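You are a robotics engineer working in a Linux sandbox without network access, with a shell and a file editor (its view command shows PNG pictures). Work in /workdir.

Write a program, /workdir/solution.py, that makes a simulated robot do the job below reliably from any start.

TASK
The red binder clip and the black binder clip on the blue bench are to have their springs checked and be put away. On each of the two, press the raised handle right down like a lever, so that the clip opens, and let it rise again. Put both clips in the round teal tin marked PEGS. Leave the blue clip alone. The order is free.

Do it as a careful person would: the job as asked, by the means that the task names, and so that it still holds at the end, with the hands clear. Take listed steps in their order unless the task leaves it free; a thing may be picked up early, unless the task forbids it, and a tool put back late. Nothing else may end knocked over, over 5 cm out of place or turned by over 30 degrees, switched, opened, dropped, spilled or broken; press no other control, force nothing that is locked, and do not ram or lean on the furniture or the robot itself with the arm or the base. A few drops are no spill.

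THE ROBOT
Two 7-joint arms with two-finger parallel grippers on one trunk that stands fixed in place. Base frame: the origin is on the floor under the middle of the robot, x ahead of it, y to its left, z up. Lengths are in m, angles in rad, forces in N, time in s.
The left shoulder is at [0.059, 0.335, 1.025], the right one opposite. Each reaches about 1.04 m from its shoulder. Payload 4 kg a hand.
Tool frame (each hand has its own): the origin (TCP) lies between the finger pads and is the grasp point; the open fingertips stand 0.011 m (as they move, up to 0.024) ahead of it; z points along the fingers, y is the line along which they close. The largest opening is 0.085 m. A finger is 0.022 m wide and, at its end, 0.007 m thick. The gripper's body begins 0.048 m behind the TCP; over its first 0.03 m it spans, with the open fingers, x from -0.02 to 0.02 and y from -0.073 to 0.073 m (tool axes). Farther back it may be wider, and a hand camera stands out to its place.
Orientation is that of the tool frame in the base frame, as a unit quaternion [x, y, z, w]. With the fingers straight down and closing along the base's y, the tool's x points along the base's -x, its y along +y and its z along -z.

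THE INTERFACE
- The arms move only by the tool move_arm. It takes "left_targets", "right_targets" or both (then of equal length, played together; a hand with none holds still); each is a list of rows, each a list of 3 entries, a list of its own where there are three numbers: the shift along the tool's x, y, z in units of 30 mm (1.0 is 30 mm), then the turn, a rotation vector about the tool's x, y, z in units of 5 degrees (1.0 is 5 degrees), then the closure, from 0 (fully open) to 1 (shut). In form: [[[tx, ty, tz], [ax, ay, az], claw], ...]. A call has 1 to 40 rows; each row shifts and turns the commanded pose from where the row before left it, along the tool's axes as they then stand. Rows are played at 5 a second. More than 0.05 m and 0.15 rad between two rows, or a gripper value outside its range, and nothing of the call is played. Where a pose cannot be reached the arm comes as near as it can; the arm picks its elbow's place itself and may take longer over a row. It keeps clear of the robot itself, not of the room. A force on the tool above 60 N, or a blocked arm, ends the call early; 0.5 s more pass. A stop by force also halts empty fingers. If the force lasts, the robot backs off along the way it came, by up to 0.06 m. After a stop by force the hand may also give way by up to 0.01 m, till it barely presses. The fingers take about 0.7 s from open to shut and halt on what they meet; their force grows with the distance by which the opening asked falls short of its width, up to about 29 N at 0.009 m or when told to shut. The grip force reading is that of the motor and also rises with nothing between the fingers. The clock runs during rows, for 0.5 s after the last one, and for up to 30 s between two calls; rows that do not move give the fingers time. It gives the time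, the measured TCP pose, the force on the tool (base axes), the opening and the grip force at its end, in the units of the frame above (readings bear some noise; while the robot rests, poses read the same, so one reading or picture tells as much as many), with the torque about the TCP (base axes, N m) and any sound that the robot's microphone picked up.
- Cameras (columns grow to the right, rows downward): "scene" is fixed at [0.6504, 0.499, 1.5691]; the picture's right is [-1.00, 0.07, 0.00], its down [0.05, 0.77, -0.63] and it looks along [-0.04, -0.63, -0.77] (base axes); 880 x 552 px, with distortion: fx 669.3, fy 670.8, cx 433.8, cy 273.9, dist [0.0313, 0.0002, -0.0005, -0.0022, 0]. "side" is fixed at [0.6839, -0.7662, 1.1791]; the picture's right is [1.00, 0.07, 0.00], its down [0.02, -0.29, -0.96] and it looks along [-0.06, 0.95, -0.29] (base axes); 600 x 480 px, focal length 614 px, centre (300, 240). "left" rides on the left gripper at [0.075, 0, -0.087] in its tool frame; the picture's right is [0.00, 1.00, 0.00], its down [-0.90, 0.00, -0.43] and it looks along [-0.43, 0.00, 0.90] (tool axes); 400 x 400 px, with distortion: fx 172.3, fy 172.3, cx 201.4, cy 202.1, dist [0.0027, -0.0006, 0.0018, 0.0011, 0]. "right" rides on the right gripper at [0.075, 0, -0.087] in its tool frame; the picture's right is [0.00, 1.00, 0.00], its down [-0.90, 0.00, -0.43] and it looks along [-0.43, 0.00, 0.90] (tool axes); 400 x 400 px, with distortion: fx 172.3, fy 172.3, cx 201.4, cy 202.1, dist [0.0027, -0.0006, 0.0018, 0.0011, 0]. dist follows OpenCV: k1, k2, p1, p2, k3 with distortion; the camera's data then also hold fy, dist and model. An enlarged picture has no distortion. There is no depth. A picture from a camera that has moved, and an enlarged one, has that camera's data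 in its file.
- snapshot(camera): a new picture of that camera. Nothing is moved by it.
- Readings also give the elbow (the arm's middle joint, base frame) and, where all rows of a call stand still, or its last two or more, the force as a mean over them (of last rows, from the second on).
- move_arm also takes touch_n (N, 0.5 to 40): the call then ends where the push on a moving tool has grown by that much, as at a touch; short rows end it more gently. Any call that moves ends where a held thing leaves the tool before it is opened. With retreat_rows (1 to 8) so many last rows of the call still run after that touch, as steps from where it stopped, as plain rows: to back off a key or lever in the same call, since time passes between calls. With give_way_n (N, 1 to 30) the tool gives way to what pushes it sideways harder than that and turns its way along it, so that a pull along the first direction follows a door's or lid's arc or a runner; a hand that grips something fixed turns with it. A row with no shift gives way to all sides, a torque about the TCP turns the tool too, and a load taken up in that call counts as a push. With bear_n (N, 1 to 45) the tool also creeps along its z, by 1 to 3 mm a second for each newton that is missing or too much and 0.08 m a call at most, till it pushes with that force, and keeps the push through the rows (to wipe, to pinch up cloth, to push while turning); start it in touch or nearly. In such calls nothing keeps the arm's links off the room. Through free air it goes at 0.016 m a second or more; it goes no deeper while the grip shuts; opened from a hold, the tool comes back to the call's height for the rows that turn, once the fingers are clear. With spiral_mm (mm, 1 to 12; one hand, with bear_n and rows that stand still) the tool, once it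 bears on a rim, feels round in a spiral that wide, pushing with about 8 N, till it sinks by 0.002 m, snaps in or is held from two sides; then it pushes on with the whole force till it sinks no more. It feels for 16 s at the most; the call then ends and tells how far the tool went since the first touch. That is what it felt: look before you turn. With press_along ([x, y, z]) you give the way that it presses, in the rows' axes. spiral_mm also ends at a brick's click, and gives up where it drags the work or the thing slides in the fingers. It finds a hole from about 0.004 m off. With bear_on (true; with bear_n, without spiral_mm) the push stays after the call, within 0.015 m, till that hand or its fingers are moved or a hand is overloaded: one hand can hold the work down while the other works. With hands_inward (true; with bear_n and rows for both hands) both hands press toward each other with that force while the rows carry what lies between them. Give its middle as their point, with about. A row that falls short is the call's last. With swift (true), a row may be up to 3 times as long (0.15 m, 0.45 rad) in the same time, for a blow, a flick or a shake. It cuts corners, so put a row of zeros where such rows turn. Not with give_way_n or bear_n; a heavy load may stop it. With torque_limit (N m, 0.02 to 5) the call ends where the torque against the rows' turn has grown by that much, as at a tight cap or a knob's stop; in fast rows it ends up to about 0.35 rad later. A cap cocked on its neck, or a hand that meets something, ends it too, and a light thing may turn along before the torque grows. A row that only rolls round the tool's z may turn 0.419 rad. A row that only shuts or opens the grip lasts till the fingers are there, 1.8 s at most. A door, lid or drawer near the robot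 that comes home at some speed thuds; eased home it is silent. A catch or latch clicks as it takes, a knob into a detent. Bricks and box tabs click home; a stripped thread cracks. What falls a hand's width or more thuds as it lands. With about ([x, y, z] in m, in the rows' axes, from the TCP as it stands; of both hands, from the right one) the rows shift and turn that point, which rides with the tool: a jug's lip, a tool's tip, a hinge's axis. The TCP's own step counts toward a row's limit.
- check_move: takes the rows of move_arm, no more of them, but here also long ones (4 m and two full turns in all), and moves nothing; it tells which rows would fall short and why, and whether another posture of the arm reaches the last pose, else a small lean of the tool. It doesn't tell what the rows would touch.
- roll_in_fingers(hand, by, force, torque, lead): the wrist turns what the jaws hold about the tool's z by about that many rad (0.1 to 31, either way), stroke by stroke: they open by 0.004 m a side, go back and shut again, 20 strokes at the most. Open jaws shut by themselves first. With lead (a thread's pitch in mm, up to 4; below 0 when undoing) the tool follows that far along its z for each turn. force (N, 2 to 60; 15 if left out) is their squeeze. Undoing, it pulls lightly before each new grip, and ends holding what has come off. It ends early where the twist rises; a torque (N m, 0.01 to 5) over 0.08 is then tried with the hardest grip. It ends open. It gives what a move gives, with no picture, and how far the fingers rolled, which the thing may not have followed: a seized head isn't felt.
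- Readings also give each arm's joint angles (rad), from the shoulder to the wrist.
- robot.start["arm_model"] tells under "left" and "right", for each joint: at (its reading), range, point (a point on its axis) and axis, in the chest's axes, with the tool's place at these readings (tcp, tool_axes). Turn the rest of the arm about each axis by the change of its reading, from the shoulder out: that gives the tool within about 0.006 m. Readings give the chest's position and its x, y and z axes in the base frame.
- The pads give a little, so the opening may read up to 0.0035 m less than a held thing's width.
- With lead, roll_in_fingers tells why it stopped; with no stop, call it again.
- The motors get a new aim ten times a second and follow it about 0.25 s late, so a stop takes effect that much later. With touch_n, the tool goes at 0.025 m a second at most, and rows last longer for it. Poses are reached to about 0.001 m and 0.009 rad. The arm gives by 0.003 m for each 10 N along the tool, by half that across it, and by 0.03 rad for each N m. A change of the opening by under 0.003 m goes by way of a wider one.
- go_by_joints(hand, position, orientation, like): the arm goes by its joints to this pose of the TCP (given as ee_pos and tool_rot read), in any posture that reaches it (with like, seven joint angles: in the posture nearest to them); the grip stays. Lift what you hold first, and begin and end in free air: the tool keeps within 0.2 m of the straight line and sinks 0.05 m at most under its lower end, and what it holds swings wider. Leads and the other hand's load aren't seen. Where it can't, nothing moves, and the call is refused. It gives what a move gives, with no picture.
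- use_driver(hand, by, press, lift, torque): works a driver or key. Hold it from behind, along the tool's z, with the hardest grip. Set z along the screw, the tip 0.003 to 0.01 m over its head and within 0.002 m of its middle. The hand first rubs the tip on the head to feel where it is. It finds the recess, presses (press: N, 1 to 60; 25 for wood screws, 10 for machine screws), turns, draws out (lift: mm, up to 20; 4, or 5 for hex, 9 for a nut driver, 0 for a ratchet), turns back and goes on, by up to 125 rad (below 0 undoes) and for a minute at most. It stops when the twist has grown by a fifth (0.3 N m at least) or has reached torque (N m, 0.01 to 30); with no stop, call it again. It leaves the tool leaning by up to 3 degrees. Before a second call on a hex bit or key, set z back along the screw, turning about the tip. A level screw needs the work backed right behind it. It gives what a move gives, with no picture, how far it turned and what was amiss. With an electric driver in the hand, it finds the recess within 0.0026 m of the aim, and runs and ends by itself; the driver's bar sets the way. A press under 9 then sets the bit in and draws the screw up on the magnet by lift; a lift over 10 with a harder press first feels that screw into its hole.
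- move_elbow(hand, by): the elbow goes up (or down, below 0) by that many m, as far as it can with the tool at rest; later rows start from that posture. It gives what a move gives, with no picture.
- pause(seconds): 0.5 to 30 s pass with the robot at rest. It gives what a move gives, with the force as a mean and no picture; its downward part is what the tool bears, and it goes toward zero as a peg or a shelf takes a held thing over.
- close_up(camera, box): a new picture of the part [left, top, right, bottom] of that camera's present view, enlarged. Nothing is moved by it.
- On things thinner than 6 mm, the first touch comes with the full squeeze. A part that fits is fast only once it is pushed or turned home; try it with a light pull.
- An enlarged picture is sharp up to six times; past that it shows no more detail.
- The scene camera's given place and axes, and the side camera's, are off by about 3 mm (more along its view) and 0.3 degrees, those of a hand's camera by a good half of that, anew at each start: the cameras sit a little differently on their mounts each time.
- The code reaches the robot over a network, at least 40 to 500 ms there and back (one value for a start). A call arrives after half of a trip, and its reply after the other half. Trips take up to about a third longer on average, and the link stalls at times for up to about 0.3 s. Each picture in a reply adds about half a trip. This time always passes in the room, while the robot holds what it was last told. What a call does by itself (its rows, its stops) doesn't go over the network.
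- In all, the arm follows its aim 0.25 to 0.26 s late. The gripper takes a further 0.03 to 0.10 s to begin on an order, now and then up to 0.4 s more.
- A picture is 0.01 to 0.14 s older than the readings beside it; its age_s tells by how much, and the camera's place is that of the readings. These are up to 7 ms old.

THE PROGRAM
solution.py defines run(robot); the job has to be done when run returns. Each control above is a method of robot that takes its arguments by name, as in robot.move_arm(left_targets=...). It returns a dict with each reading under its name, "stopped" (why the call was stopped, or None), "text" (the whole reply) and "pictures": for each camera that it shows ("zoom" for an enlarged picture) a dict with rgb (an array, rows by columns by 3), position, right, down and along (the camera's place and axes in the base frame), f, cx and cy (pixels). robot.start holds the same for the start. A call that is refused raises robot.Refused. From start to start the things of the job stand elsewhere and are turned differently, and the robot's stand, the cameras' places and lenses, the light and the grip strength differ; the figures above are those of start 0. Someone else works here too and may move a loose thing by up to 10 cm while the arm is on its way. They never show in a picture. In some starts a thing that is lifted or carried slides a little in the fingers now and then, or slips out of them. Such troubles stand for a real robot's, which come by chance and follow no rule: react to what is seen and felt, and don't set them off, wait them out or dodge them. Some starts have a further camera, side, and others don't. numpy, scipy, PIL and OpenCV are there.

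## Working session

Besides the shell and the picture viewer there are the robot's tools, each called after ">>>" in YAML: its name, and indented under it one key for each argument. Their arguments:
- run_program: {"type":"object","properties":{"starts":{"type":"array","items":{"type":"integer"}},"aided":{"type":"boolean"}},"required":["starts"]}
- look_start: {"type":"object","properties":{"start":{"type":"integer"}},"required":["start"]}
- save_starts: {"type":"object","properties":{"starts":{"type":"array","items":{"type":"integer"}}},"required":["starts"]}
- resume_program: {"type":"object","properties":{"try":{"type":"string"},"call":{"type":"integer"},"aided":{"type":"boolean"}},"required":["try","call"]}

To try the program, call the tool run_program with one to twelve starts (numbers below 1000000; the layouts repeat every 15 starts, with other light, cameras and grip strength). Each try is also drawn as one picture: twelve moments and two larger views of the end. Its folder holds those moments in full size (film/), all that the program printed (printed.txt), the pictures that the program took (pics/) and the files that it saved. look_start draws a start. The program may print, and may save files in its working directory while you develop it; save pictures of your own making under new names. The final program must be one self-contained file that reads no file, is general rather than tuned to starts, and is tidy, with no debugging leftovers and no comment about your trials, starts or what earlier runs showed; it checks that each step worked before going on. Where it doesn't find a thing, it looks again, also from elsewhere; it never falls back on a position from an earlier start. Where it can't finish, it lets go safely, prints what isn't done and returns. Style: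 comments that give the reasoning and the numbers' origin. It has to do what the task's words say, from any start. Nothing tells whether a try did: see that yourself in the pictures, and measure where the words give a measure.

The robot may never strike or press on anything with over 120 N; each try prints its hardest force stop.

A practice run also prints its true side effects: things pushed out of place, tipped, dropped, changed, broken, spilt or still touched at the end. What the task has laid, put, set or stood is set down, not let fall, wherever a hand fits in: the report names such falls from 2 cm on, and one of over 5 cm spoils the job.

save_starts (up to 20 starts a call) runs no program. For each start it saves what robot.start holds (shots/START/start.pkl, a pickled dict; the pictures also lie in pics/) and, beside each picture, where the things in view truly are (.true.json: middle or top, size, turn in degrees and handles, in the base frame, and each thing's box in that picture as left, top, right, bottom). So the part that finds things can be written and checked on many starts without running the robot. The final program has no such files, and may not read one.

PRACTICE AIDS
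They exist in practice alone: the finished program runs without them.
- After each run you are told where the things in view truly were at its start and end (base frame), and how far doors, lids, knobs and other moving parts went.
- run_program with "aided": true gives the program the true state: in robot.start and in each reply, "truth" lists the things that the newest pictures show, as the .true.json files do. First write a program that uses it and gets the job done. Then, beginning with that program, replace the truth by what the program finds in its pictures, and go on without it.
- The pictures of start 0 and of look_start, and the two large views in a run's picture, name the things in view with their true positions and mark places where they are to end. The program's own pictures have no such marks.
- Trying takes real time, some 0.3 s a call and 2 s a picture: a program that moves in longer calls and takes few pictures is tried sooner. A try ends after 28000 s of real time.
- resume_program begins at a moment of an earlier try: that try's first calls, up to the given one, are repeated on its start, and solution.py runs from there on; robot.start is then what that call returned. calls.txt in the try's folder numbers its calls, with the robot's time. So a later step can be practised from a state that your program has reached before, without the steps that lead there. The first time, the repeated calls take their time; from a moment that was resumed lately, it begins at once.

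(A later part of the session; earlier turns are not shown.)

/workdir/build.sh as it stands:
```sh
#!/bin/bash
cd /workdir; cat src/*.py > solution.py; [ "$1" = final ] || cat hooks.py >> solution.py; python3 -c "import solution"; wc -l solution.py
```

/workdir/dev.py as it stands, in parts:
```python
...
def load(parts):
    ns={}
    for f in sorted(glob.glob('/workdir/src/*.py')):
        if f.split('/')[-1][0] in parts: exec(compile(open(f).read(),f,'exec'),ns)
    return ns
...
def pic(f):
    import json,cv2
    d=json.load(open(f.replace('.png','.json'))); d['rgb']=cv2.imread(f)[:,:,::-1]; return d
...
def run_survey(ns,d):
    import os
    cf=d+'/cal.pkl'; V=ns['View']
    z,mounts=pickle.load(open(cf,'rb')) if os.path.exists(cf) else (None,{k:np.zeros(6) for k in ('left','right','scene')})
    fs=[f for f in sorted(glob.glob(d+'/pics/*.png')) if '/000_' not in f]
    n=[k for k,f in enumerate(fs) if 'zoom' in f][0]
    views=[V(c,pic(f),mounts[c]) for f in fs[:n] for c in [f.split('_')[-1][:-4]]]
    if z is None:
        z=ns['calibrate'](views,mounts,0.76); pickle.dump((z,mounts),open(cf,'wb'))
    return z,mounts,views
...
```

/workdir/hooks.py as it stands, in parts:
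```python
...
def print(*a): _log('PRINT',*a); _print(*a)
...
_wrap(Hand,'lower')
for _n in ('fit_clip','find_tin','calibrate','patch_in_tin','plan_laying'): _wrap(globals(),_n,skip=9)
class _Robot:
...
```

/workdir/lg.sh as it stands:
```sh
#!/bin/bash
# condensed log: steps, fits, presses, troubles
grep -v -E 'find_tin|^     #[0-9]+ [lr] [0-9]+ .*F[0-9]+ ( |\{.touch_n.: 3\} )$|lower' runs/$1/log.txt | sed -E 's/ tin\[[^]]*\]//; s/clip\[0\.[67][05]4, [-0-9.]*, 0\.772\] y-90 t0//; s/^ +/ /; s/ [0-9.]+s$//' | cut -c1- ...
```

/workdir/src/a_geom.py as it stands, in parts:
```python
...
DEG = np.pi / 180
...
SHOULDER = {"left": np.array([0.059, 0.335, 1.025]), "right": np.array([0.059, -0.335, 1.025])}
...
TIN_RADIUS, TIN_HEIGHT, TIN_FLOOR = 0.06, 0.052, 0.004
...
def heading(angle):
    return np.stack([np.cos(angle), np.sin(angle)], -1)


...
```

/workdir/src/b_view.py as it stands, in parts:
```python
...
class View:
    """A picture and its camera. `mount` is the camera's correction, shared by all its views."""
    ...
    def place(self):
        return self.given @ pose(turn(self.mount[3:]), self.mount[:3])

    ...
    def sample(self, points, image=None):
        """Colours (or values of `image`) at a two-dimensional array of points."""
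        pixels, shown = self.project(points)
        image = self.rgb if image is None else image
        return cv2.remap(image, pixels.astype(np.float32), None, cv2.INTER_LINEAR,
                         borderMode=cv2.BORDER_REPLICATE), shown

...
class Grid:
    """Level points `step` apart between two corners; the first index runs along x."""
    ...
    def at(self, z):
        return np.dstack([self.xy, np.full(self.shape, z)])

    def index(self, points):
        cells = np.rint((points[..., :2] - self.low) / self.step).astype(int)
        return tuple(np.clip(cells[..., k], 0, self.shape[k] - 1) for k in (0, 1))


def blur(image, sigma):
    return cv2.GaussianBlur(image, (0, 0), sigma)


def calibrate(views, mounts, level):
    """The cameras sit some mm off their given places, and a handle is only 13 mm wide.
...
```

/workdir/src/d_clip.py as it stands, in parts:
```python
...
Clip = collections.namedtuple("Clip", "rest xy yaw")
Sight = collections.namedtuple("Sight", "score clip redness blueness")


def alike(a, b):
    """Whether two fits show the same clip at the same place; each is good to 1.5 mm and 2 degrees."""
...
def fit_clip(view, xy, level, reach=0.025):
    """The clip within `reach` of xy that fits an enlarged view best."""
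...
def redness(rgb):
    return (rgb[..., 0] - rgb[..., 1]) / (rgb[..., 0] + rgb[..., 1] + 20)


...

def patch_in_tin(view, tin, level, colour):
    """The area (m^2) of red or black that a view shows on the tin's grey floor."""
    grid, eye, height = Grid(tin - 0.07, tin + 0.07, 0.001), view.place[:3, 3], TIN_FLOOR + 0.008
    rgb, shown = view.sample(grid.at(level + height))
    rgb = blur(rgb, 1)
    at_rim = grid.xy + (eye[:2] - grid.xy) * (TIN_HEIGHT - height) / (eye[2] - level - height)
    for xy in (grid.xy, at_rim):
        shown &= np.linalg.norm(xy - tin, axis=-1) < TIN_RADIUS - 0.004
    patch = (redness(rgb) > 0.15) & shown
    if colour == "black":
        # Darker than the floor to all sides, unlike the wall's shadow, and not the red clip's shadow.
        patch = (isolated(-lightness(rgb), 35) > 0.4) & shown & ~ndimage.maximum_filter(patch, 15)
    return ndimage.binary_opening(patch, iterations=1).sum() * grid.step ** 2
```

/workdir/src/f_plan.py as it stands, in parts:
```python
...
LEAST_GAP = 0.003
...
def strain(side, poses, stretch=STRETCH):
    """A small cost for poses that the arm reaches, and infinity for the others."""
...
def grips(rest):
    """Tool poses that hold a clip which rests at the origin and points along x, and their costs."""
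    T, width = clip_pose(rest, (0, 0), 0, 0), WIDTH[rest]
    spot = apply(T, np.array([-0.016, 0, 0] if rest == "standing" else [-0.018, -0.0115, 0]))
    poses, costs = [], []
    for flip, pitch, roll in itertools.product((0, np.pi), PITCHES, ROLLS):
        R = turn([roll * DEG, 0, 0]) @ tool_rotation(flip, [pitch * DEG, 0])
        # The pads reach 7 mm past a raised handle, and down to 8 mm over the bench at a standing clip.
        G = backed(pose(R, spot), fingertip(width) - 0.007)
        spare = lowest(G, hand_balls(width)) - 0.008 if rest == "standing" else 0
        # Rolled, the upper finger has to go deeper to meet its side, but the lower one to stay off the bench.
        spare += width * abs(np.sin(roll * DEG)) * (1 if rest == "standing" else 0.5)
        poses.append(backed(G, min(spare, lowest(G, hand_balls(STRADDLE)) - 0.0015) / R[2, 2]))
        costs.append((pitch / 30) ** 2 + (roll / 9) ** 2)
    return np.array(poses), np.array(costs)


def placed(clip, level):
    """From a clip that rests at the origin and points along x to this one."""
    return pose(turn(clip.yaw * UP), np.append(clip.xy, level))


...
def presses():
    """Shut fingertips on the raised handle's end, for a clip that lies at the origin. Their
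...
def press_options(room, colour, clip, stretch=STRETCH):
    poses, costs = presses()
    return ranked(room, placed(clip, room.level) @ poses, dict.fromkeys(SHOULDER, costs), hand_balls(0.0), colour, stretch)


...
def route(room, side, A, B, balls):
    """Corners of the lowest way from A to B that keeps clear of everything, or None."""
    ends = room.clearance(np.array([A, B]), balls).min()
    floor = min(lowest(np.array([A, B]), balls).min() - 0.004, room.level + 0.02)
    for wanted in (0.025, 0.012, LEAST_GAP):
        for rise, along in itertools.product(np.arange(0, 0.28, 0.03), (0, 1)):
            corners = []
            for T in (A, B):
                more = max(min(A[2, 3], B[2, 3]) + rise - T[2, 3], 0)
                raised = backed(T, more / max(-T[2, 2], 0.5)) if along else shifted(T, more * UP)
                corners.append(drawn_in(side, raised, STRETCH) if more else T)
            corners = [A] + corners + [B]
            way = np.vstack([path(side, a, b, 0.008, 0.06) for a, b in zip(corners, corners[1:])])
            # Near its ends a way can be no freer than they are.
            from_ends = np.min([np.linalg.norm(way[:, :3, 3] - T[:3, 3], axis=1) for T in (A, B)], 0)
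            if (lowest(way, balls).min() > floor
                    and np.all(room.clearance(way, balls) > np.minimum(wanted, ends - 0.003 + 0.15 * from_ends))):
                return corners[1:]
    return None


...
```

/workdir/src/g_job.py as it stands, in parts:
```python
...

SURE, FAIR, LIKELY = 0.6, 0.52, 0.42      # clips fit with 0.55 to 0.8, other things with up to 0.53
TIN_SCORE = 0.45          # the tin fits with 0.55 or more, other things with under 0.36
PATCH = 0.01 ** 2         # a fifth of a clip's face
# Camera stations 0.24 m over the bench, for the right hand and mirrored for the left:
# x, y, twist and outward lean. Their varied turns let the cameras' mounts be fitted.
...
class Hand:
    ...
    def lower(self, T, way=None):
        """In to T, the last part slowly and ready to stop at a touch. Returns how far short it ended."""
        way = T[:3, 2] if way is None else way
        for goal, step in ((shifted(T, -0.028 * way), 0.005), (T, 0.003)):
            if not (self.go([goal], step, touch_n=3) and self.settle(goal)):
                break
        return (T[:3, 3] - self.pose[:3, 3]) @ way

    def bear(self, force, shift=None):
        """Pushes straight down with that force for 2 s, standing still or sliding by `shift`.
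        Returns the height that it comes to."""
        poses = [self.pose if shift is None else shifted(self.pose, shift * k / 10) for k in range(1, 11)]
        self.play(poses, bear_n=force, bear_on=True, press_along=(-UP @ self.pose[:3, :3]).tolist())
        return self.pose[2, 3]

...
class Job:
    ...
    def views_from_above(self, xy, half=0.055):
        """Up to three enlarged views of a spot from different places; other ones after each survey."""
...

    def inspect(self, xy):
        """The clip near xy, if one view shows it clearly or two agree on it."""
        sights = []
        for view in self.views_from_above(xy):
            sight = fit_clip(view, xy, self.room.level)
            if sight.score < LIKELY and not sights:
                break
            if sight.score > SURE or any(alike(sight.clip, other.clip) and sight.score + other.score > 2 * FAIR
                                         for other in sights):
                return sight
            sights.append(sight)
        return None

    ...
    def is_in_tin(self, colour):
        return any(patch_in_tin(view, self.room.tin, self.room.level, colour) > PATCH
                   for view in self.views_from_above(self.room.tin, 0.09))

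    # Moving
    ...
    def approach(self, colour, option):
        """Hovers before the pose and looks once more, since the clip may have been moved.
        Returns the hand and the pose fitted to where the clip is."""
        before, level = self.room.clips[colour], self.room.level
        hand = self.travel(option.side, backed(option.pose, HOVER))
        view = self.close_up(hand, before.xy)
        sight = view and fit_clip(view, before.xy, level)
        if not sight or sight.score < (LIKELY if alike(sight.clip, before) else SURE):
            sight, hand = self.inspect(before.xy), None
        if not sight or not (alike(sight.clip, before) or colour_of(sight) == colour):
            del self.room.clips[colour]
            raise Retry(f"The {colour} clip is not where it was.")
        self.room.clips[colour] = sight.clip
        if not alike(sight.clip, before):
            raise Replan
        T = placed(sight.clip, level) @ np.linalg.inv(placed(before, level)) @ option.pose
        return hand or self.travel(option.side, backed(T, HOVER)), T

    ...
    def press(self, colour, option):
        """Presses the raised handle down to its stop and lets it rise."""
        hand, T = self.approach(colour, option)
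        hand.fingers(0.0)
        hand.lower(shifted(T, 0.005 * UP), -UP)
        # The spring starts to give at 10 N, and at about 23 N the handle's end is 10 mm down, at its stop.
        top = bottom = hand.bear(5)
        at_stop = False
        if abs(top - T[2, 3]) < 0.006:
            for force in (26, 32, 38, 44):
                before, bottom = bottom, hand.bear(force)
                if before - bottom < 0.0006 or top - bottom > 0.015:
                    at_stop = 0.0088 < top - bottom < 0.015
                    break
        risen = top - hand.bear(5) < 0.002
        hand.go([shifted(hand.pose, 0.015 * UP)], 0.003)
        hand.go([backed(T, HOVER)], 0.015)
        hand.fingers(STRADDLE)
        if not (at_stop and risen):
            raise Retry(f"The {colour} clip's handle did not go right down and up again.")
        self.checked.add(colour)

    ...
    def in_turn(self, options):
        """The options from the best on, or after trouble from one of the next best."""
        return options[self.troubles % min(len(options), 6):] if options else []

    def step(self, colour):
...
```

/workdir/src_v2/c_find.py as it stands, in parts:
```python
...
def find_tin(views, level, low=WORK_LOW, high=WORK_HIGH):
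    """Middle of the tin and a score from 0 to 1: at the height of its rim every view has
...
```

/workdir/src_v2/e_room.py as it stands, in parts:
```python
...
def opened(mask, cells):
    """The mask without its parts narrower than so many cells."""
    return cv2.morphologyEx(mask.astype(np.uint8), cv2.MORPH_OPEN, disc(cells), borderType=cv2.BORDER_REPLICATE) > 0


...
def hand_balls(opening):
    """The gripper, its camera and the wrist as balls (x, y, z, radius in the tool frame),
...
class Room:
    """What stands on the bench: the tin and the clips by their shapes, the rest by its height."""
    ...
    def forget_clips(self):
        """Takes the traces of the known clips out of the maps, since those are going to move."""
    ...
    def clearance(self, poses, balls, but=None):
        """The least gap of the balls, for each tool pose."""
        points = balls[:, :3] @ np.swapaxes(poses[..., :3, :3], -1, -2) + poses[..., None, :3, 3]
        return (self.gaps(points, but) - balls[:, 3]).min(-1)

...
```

```bash
cd /workdir && cp -r src src_v3 && python3 - <<'EOF'
import re
def sub(f,a,b):
    s=open(f).read(); assert s.count(a)==1,(f,a,s.count(a)); open(f,'w').write(s.replace(a,b))
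# 1 tin check
s=open('src/d_clip.py').read()
i=s.index('def patch_in_tin')
s=s[:i]+'''def clips_in_tin(view, tin, level):
    """The clips that a view shows on the tin's floor. They are told by their shape, as red is
    nearly black in the wall's shade. A fit farther out than 0.043 m is the wall itself."""
    seeds = tin + 0.024 * heading((np.arange(4) + 0.5) * np.pi / 2)
    sights, clips = [fit_clip(view, xy, level + TIN_FLOOR, 0.02) for xy in seeds], []
    for score, clip, _, _ in sorted(sights, key=lambda sight: -sight.score):
        if (score > IN_SHADE and np.linalg.norm(clip.xy - tin) < 0.043
                and all(np.linalg.norm(clip.xy - other.xy) > 0.018 for other in clips)):
            clips.append(clip)
    return clips


def red_in_tin(view, tin, level):
    """Whether a view shows a red patch in the tin, a fifth of a clip's face or more."""
    grid, eye, height = Grid(tin - 0.07, tin + 0.07, 0.001), view.place[:3, 3], TIN_FLOOR + 0.008
    rgb, shown = view.sample(grid.at(level + height))
    at_rim = grid.xy + (eye[:2] - grid.xy) * (TIN_HEIGHT - height) / (eye[2] - level - height)
    for xy in (grid.xy, at_rim):
        shown &= np.linalg.norm(xy - tin, axis=-1) < TIN_RADIUS - 0.004
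    return opened((redness(blur(rgb, 1)) > 0.15) & shown, 3).sum() * grid.step ** 2 > 0.01 ** 2
'''
open('src/d_clip.py','w').write(s)
sub('src/d_clip.py','''Sight = collections.namedtuple("Sight", "score clip redness blueness")
''','''Sight = collections.namedtuple("Sight", "score clip redness blueness")
SURE, FAIR, LIKELY = 0.6, 0.52, 0.42      # clips fit with 0.55 to 0.8, other things with up to 0.53
IN_SHADE = 0.44                           # in the tin clips fit with 0.49 to 0.7, its bare floor with under 0.41
''')
sub('src/g_job.py','''SURE, FAIR, LIKELY = 0.6, 0.52, 0.42      # clips fit with 0.55 to 0.8, other things with up to 0.53
''','')
sub('src/g_job.py','''PATCH = 0.01 ** 2         # a fifth of a clip's face
''','')
sub('src/g_job.py','''        return any(patch_in_tin(view, self.room.tin, self.room.level, colour) > PATCH
                   for view in self.views_from_above(self.room.tin, 0.09))
''','''        """Whether the tin holds one clip more than before. Red on top of black shows by its colour alone."""
        tin, level = self.room.tin, self.room.level
        return any(len(clips_in_tin(view, tin, level)) > len(self.stowed)
                   or colour == "red" and red_in_tin(view, tin, level) for view in self.views_from_above(tin, 0.09))
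''')
# 2 press
sub('src/g_job.py','''        # The spring starts to give at 10 N, and at about 23 N the handle's end is 10 mm down, at its stop.
''','''        # The spring starts to give at 10 N. At about 23 N the handle's end is 10 mm down and meets its
        # stop with a thud. Unheard, the stop shows by more force bringing it no lower.
''')
sub('src/g_job.py','''            for force in (26, 32, 38, 44):
                before, bottom = bottom, hand.bear(force)
                if before - bottom < 0.0006 or top - bottom > 0.015:
''','''            for force in (26, 29, 33, 38, 44):
                before, bottom = bottom, hand.bear(force)
                home = hand.reading.get("heard") and top - bottom > 0.0095
                if home or before - bottom < 0.0006 or top - bottom > 0.015:
''')
# 3 grips
sub('src/f_plan.py','''        costs.append((pitch / 30) ** 2 + (roll / 9) ** 2)
''','''        # Rolled by over 20 degrees, the pads twist a single handle flat between them.
        costs.append(np.inf if rest == "lying" and abs(roll) > 20 else (pitch / 30) ** 2 + (roll / 9) ** 2)
''')
sub('src/g_job.py','''        """The options from the best on, or after trouble from one of the next best."""
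        return options[self.troubles % min(len(options), 6):] if options else []
''','''        """The options from the best on, or after trouble from one that is nearly as good."""
        good = sum(option.cost < options[0].cost + 2 for option in options[:6])
        return options[self.troubles % max(good, 1):]
''')
# 4 inspect
sub('src/g_job.py','''    def inspect(self, xy):
        """The clip near xy, if one view shows it clearly or two agree on it."""
        sights = []
''','''    def inspect(self, xy, *sights):
        """The clip near xy, if one view shows it clearly or two agree on it, earlier sights included."""
        sights = list(sights)
''')
sub('src/g_job.py','''            sight, hand = self.inspect(before.xy), None
''','''            hints = [sight] if sight and sight.score > LIKELY else []
            sight, hand = self.inspect(before.xy, *hints), None
''')
# 5 route
sub('src/f_plan.py','for wanted in (0.025, 0.012, LEAST_GAP):','for wanted in (0.02, 0.012, LEAST_GAP):')
sub('src/f_plan.py','np.arange(0, 0.28, 0.03)','np.arange(0, 0.28, 0.02)')
sub('hooks.py',"'patch_in_tin'","'clips_in_tin','red_in_tin'")
EOF
./build.sh; ./lg.sh 020_start56 200 | head -120
```

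```text
1416 solution.py
>> survey ()
 calibrate () = 0.7613
 #43 zoom  clip[0.721, 0.249, 0.772] y-96 t0 clip[0.724, -0.091, 0.772] y87 t0 
 fit_clip () = (0.6812 standing(0.7141,0.2431,-98) 0.4127 0.0329)
 #46 zoom  clip[0.721, 0.249, 0.772] y-96 t0 clip[0.724, -0.091, 0.772] y87 t0 
 fit_clip () = (0.6762 standing(0.7281,-0.0858,86) -0.1164 0.0698)
 #49 zoom  clip[0.721, 0.249, 0.772] y-96 t0 clip[0.724, -0.091, 0.772] y87 t0 
 fit_clip () = (0.6420 standing(0.6478,0.0426,-91) -0.1509 0.2009)
>> lay (black dict)
 plan_laying () = (opt(0.4 right [0.7266 -0.1088 0.7932 tw-94 ln0,0]) lying(0.6900,-0.0600,270))
 #53 zoom  clip[0.721, 0.249, 0.772] y-96 t0 clip[0.724, -0.091, 0.772] y87 t0 
 fit_clip () = (0.6726 standing(0.7277,-0.0843,87) -0.1756 0.0630)
>> press (black opt(0.1 right [0.6900 -0.0382 0.8100 tw-0 ln-0,-4]))
 #67 zoom  clip[0.721, 0.249, 0.772] y-96 t0 clip[0.719, -0.054, 0.764] y-103 t90 
 fit_clip () = (0.5622 lying(0.7171,-0.0623,-102) -0.0262 0.0391)
 #69 zoom  clip[0.721, 0.249, 0.772] y-96 t0 clip[0.719, -0.054, 0.764] y-103 t90 
 fit_clip () = (0.4053 lying(0.7179,-0.0605,-104) -0.0365 0.0424)
PRINT The black clip is not where it was.
>> survey ()
 calibrate () = 0.7604
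 #108 zoom  clip[0.721, 0.249, 0.772] y-96 t0 clip[0.719, -0.054, 0.764] y-103 t90 
 fit_clip () = (0.6293 standing(0.7151,0.2440,-95) 0.4310 0.0288)
 #111 zoom  clip[0.721, 0.249, 0.772] y-96 t0 clip[0.719, -0.054, 0.764] y-103 t90 
 fit_clip () = (0.6297 standing(0.6491,0.0426,-91) -0.1301 0.1999)
 #113 zoom  clip[0.721, 0.249, 0.772] y-96 t0 clip[0.719, -0.054, 0.764] y-103 t90 
 fit_clip () = (0.7024 lying(0.7168,-0.0615,-102) -0.0763 0.0058)
>> lay (black dict)
 plan_laying () = (opt(0.4 right [0.7211 -0.0407 0.8001 tw-102 ln0,0]) lying(0.6900,-0.0600,0))
 #116 zoom  clip[0.721, 0.249, 0.772] y-96 t0 clip[0.719, -0.054, 0.764] y-103 t90 
 fit_clip () = (0.7177 lying(0.7178,-0.0601,-103) -0.1455 0.0195)
 #125 r 10 [0.6687 -0.0602 0.8006 tw0 ln0,0] w17.0 F1 {'touch_n': 3} stopped in row 10 (right hand): the force on the tool changed by as much as was asked; the commanded pose now 
>> press (black opt(0.2 right [0.6682 -0.0600 0.8091 tw90 ln4,0]))
 #131 zoom  clip[0.721, 0.249, 0.772] y-96 t0 clip[0.684, -0.06, 0.764] y0 t90 
 fit_clip () = (0.7364 lying(0.6924,-0.0621,0) -0.2090 0.0527)
 #136 r 10 [0.6712 -0.0624 0.8089 tw90 ln5,0] w0.1 F6 {'bear_n': 5} 
 #137 r 10 [0.6728 -0.0600 0.7986 tw90 ln5,0] w0.1 F28 {'bear_n': 26}  heard: thud
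 #138 r 10 [0.6746 -0.0594 0.7983 tw90 ln6,1] w0.1 F32 {'bear_n': 32} 
 #139 r 10 [0.6731 -0.0602 0.8092 tw90 ln5,0] w0.1 F5 {'bear_n': 5} 
>> stow (black opt(0.6 right [0.6654 -0.0623 0.7991 tw0 ln20,0]))
 #145 zoom  clip[0.721, 0.249, 0.772] y-96 t0 clip[0.693, -0.06, 0.764] y0 t90 
 fit_clip () = (0.7232 lying(0.6995,-0.0605,1) -0.2472 0.0424)
>> stow (black opt(0.6 right [0.6725 -0.0609 0.7991 tw1 ln20,0]))
 #148 zoom  clip[0.721, 0.249, 0.772] y-96 t0 clip[0.693, -0.06, 0.764] y0 t90 
 fit_clip () = (0.7198 lying(0.6993,-0.0607,1) -0.2298 0.0423)
FAULT slipstow [0.6821 -0.0512 0.8774 tw4 ln20,2]
PRINT The clip slipped out of the fingers.
>> put_back ()
>> survey ()
 calibrate () = 0.7606
 #197 zoom  clip[0.721, 0.249, 0.772] y-96 t0 clip[0.588, -0.06, 0.764] y23 t90 
 fit_clip () = (0.6793 standing(0.7160,0.2412,-93) 0.3944 0.0302)
 #199 zoom  clip[0.721, 0.249, 0.772] y-96 t0 clip[0.588, -0.06, 0.764] y23 t90 
 fit_clip () = (0.5635 standing(0.6481,0.0433,-92) -0.1308 0.2138)
 #202 zoom  clip[0.721, 0.249, 0.772] y-96 t0 clip[0.588, -0.06, 0.764] y23 t90 
 fit_clip () = (0.6124 standing(0.6510,0.0423,-90) -0.1240 0.1938)
 #204 zoom  clip[0.721, 0.249, 0.772] y-96 t0 clip[0.588, -0.06, 0.764] y23 t90 
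 fit_clip () = (0.7143 lying(0.5939,-0.0576,24) -0.2095 0.0319)
>> stow (black opt(2.9 right [0.5718 -0.0672 0.8001 tw24 ln9,4]))
 #207 zoom  clip[0.721, 0.249, 0.772] y-96 t0 clip[0.588, -0.06, 0.764] y23 t90 
 fit_clip () = (0.7219 lying(0.5948,-0.0589,24) -0.1981 0.0294)
 #223 zoom  clip[0.721, 0.249, 0.772] y-96 t0 clip[0.835, 0.036, 0.768] y26 t90 
 patch_in_tin () = 0.00045
>> drag (red)
 #226 zoom  clip[0.721, 0.249, 0.772] y-96 t0 clip[0.835, 0.036, 0.768] y26 t90 
 fit_clip () = (0.6147 standing(0.7154,0.2425,-95) 0.4769 0.0402)
 #230 l 10 [0.7153 0.2420 0.8090 tw-61 ln-0,0] w0.1 F4 {'bear_n': 4} 
 #231 l 10 [0.6631 0.2113 0.7950 tw-62 ln-0,0] w0.1 F1 {'bear_n': 4} 
 #235 zoom  clip[0.694, 0.245, 0.772] y-71 t180 clip[0.835, 0.036, 0.768] y26 t90 
 fit_clip () = (0.2916 standing(0.6778,0.1942,155) -0.2171 -0.1560)
 #237 zoom  clip[0.694, 0.245, 0.772] y-71 t180 clip[0.835, 0.036, 0.768] y26 t90 
 fit_clip () = (0.7036 standing(0.6996,0.2387,-71) 0.4035 0.0559)
>> lay (red dict)
 plan_laying () = (opt(1.2 left [0.6934 0.2571 0.7934 tw109 ln-3,9]) lying(0.7050,0.2100,120))
 #240 zoom  clip[0.694, 0.245, 0.772] y-71 t180 clip[0.835, 0.036, 0.768] y26 t90 
 fit_clip () = (0.7260 standing(0.7003,0.2393,-71) 0.4733 0.0476)
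FAULT sliplay [0.7026 0.2053 0.8218 tw-22 ln35,4]
PRINT The clip slipped out of the fingers.
>> put_back ()
>> survey ()
 calibrate () = 0.7608
 #290 zoom  clip[0.712, 0.217, 0.772] y164 t180 clip[0.835, 0.036, 0.768] y26 t90 
 fit_clip () = (0.6382 standing(0.6478,0.0420,-91) -0.1505 0.2030)
 #292 zoom  clip[0.712, 0.217, 0.772] y164 t180 clip[0.835, 0.036, 0.768] y26 t90 
 fit_clip () = (0.7952 standing(0.7029,0.2133,164) 0.3737 0.0858)
>> lay (red dict)
 plan_laying () = (opt(0.5 left [0.7255 0.2089 0.7918 tw-16 ln-2,-6]) lying(0.7050,0.2100,60))
 #295 zoom  clip[0.712, 0.217, 0.772] y164 t180 clip[0.835, 0.036, 0.768] y26 t90 
 fit_clip () = (0.7368 standing(0.7036,0.2132,164) 0.3771 0.0608)
>> press (red opt(0.1 left [0.6941 0.1911 0.8095 tw-30 ln2,3]))
 #308 zoom  clip[0.698, 0.204, 0.772] y62 t90 clip[0.835, 0.036, 0.768] y26 t90 
 fit_clip () = (0.6835 lying(0.6988,0.2078,63) 0.4431 0.0058)
>> press (red opt(0.0 left [0.6888 0.1884 0.8095 tw-27 ln2,4]))
 #311 zoom  clip[0.698, 0.204, 0.772] y62 t90 clip[0.835, 0.036, 0.768] y26 t90 
 fit_clip () = (0.6883 lying(0.6987,0.2076,63) 0.4462 0.0061)
 #315 l 10 [0.6894 0.1878 0.8086 tw-27 ln2,4] w0.0 F5 {'bear_n': 5} 
 #316 l 10 [0.6905 0.1819 0.7980 tw-28 ln3,3] w0.0 F25 {'bear_n': 26}  heard: thud
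 #317 l 10 [0.6891 0.1853 0.7839 tw-28 ln2,3] w0.0 F34 {'bear_n': 32} 
 #318 l 10 [0.6892 0.1853 0.7841 tw-27 ln2,3] w0.0 F6 {'bear_n': 5} 
PRINT The red clip's handle did not go right down and up again.
>> survey ()
 calibrate () = 0.7604
 #360 zoom  clip[0.724, 0.26, 0.764] y160 t90 clip[0.835, 0.036, 0.768] y26 t90 
 fit_clip () = (0.6368 standing(0.6489,0.0424,-92) -0.1321 0.1994)
 #362 zoom  clip[0.724, 0.26, 0.764] y160 t90 clip[0.835, 0.036, 0.768] y26 t90
 fit_clip () = (0.1909 lying(0.5218,0.4364,94) -0.1755 -0.0506)
 #365 zoom  clip[0.724, 0.26, 0.764] y160 t90 clip[0.835, 0.036, 0.768] y26 t90 
 fit_clip () = (0.7200 lying(0.7161,0.2623,160) 0.4802 -0.0042)
>> press (red opt(1.9 left [0.7365 0.2548 0.8091 tw-110 ln-4,1]))
 #368 zoom  clip[0.724, 0.26, 0.764] y160 t90 clip[0.835, 0.036, 0.768] y26 t90 
 fit_clip () = (0.6982 lying(0.7166,0.2628,159) 0.5183 0.0278)
 #372 l 10 [0.7380 0.2549 0.8086 tw-111 ln-3,2] w0.1 F5 {'bear_n': 5} 
 #373 l 10 [0.7421 0.2534 0.7984 tw-111 ln-3,1] w0.1 F25 {'bear_n': 26}  heard: thud
 #374 l 10 [0.7426 0.2533 0.7984 tw-111 ln-3,1] w0.1 F32 {'bear_n': 32} 
 #375 l 10 [0.7391 0.2549 0.8085 tw-111 ln-3,2] w0.1 F6 {'bear_n': 5} 
>> stow (red opt(4.7 left [0.7370 0.2502 0.7964 tw-20 ln-3,20]))
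 #381 zoom  clip[0.723, 0.26, 0.764] y160 t90 clip[0.835, 0.036, 0.768] y26 t90 
 fit_clip () = (0.7174 lying(0.7142,0.2623,160) 0.4772 0.0443)
FAULT back [0.7238 0.2113 0.8750 tw-19 ln-2,18]
PRINT The hand was held up on its way.
>> put_back ()
```

```bash
cd /workdir && ls runs/020_start56/pics/*.png | sed 's/.*\///' | tr '\n' ' ' | cut -c1-1500; cat > t_x.py <<'EOF'
from dev import *
ns=load('abcdef'); globals().update(ns)
d='runs/020_start56'
fs=[f for f in sorted(glob.glob(d+'/pics/*.png')) if '/000_' not in f]
sc=[k for k,f in enumerate(fs) if 'scene' in f and k+16<len(fs) and all('zoom' not in g and 'scene' not in g for g in fs[k+1:k+17])]
print(sc)
k=sc[1]; mounts={c:np.zeros(6) for c in ('left','right','scene')}
views=[View(c,pic(f),mounts[c]) for f in fs[k:k+17] for c in [f.split('_')[-1][:-4]]]
z=calibrate(views,mounts,0.76); tin,_=find_tin(views,z); room=Room(views,z,tin)
h0=room.heights.copy()
clip=Clip('lying',np.array([0.7168,-0.0615]),-102*DEG)
room.clips={'black':clip}; room.forget_clips()
i,j=room.grid.index(clip.xy)
np.set_printoptions(linewidth=200)
print((1000*h0[i-12:i+13,j-12:j+13]).astype(int))
print(len(press_options(room,'black',clip)))
poses,costs=presses(); P=placed(clip,z)@poses
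print([strain(s,P) for s in SHOULDER], room.clearance(P,hand_balls(0.0),'black'))
EOF
python3 t_x.py
```

```text
000_left.png 000_right.png 000_scene.png 000_side.png 007_scene.png 010_left.png 013_left.png 016_left.png 018_left.png 020_left.png 023_left.png 026_left.png 028_left.png 033_right.png 036_right.png 038_right.png 040_right.png 043_right.png 045_right.png 048_right.png 050_right.png 055_zoom.png 059_zoom.png 063_zoom.png 064_scene.png 068_zoom.png 084_scene.png 086_zoom.png 089_zoom.png 090_scene.png 092_scene.png 094_left.png 096_left.png 098_left.png 101_left.png 103_left.png 105_left.png 108_left.png 110_left.png 114_right.png 116_right.png 118_right.png 120_right.png 123_right.png 125_right.png 127_right.png 129_right.png 134_zoom.png 137_zoom.png 139_zoom.png 140_scene.png 142_zoom.png 157_scene.png 159_zoom.png 172_scene.png 174_zoom.png 175_scene.png 177_zoom.png 189_scene.png 191_scene.png 193_left.png 195_left.png 197_left.png 199_left.png 201_left.png 203_left.png 206_left.png 208_left.png 211_right.png 213_right.png 215_right.png 218_right.png 220_right.png 222_right.png 224_right.png 226_right.png 230_zoom.png 232_zoom.png 235_zoom.png 237_zoom.png 238_scene.png 240_zoom.png 246_scene.png 247_right.png 253_scene.png 256_zoom.png 257_scene.png 259_zoom.png 269_zoom.png 271_zoom.png 272_scene.png 274_zoom.png 287_scene.png 289_scene.png 291_left.png 293_left.png 295_left.png 297_left.png 299_left.png 301_left.png 303_left.png 305_left.png 309_right.png 311_right.png 313_right.png 315_right.png 317_right.png 319_right.png 321_right.png 323_right.png 327_zoom.png 329_
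[0, 26, 55, 89, 115, 142, 174, 201, 230]
[[0 0 0 0 0 0 0 0 0 0 0 0 0 0 0 0 0 0 0 0 0 0 0 0 0]
 [0 0 0 0 0 0 0 0 0 0 0 0 0 0 0 0 0 0 0 0 0 0 0 0 0]
 [0 0 0 0 0 0 0 0 0 0 0 0 0 0 0 0 0 0 0 0 0 0 0 0 0]
 [0 0 0 0 0 0 0 0 0 0 0 0 0 0 0 0 0 0 0 0 0 0 0 0 0]
 [0 0 0 0 0 0 0 0 0 0 0 0 0 0 0 0 0 0 0 0 0 0 0 0 0]
 [0 0 0 0 0 0 0 0 0 0 0 0 0 0 0 0 0 0 0 0 0 0 0 0 0]
 [0 0 0 0 0 0 0 0 0 0 0 0 0 0 0 0 0 0 0 0 0 0 0 0 0]
 [0 0 0 0 0 0 0 0 0 0 0 0 0 0 0 0 0 0 0 0 0 0 0 0 0]
 [0 0 0 0 0 0 0 0 0 0 0 0 0 0 0 0 0 0 0 0 0 0 0 0 0]
 [0 0 0 0 0 0 0 0 0 0 0 0 0 0 0 0 0 0 0 0 0 0 0 0 0]
 [0 0 0 0 0 0 0 0 0 0 0 0 0 0 0 0 0 0 0 0 0 0 0 0 0]
 [0 0 0 0 0 0 0 0 0 0 0 0 0 0 0 0 0 0 0 0 0 0 0 0 0]
 [0 0 0 0 0 0 0 0 0 0 0 0 0 0 0 0 0 0 0 0 0 0 0 0 0]
 [0 0 0 0 0 0 0 0 0 0 0 0 0 0 0 0 0 0 0 0 0 0 0 0 0]
 [0 0 0 0 0 0 0 0 0 0 0 0 0 0 0 0 0 0 0 0 0 0 0 0 0]
 [0 0 0 0 0 0 0 0 0 0 0 0 0 0 0 0 0 0 0 0 0 0 0 0 0]
 [0 0 0 0 0 0 0 0 0 0 0 0 0 0 0 0 0 0 0 0 0 0 0 0 0]
 [0 0 0 0 0 0 0 0 0 0 0 0 0 0 0 0 0 0 0 0 0 0 0 0 0]
 [0 0 0 0 0 0 0 0 0 0 0 0 0 0 0 0 0 0 0 0 0 0 0 0 0]
 [0 0 0 0 0 0 0 0 0 0 0 0 0 0 0 0 0 0 0 0 0 0 0 0 0]
 [0 0 0 0 0 0 0 0 0 0 0 0 0 0 0 0 0 0 0 0 0 0 0 0 0]
 [0 0 0 0 0 0 0 0 0 0 0 0 0 0 0 0 0 0 0 0 0 0 0 0 0]
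 [0 0 0 0 0 0 0 0 0 0 0 0 0 0 0 0 0 0 0 0 0 0 0 0 0]
 [0 0 0 0 0 0 0 0 0 0 0 0 0 0 0 0 0 0 0 0 0 0 0 0 0]
 [0 0 0 0 0 0 0 0 0 0 0 0 0 0 0 0 0 0 0 0 0 0 0 0 0]]
0
[array([inf, inf, inf, inf, inf, inf]), array([inf, inf, inf, inf, inf, inf])] [0.02988958 0.02648172 0.02317973 0.02988958 0.02648172 0.02317973]
```

```bash
cd /workdir && cat > t_tinfit.py <<'EOF'
from dev import *
ns=load('abcde'); globals().update(ns)
from multiprocessing import Pool
def f(a):
    d,f,z,mounts,tin,cl=a
    v=View('left',pic(f),np.zeros(6)); t=time.time()
    return f[5:16],f[-12:-9],len(cl),len(clips_in_tin(v,tin,z)),red_in_tin(v,tin,z),round(time.time()-t,1)
with Pool(4) as p:
    R=p.map(f,pickle.load(open('tinviews.pkl','rb')))
print(len(R),sum(r[2]==r[3] for r in R))
for r in R:
    if r[2]!=r[3]: print(r)
print([(r[2],int(r[4])) for r in R], R[0])
EOF
python3 t_tinfit.py; nproc
```

```text
53 44
('014_start33', '027', 1, 0, np.False_, 7.9)
('014_start33', '039', 2, 0, np.False_, 8.5)
('014_start33', '042', 2, 0, np.False_, 7.2)
('014_start33', '045', 2, 0, np.False_, 7.7)
('014_start33', '051', 2, 1, np.False_, 8.9)
('014_start33', '057', 2, 1, np.False_, 8.0)
('014_start36', '171', 2, 1, np.True_, 6.7)
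('020_start53', '356', 2, 1, np.True_, 8.6)
('020_start56', '511', 2, 1, np.False_, 4.9)
[(1, 0), (1, 0), (2, 1), (1, 0), (2, 1), (1, 0), (2, 0), (2, 0), (2, 0), (2, 0), (2, 0), (2, 0), (1, 0), (2, 1), (1, 0), (2, 1), (1, 0), (2, 1), (1, 0), (2, 1), (1, 0), (2, 1), (1, 0), (2, 1), (1, 0), (2, 1), (1, 0), (2, 1), (1, 0), (2, 1), (1, 0), (2, 1), (1, 0), (2, 1), (1, 0), (2, 1), (1, 0), (2, 1), (1, 0), (2, 1), (1, 0), (2, 1), (1, 0), (2, 1), (1, 0), (2, 1), (1, 0), (2, 0), (2, 0), (2, 0), (2, 0), (2, 0), (2, 0)] ('014_start30', '119', 1, 1, np.False_, 7.1)
2
```

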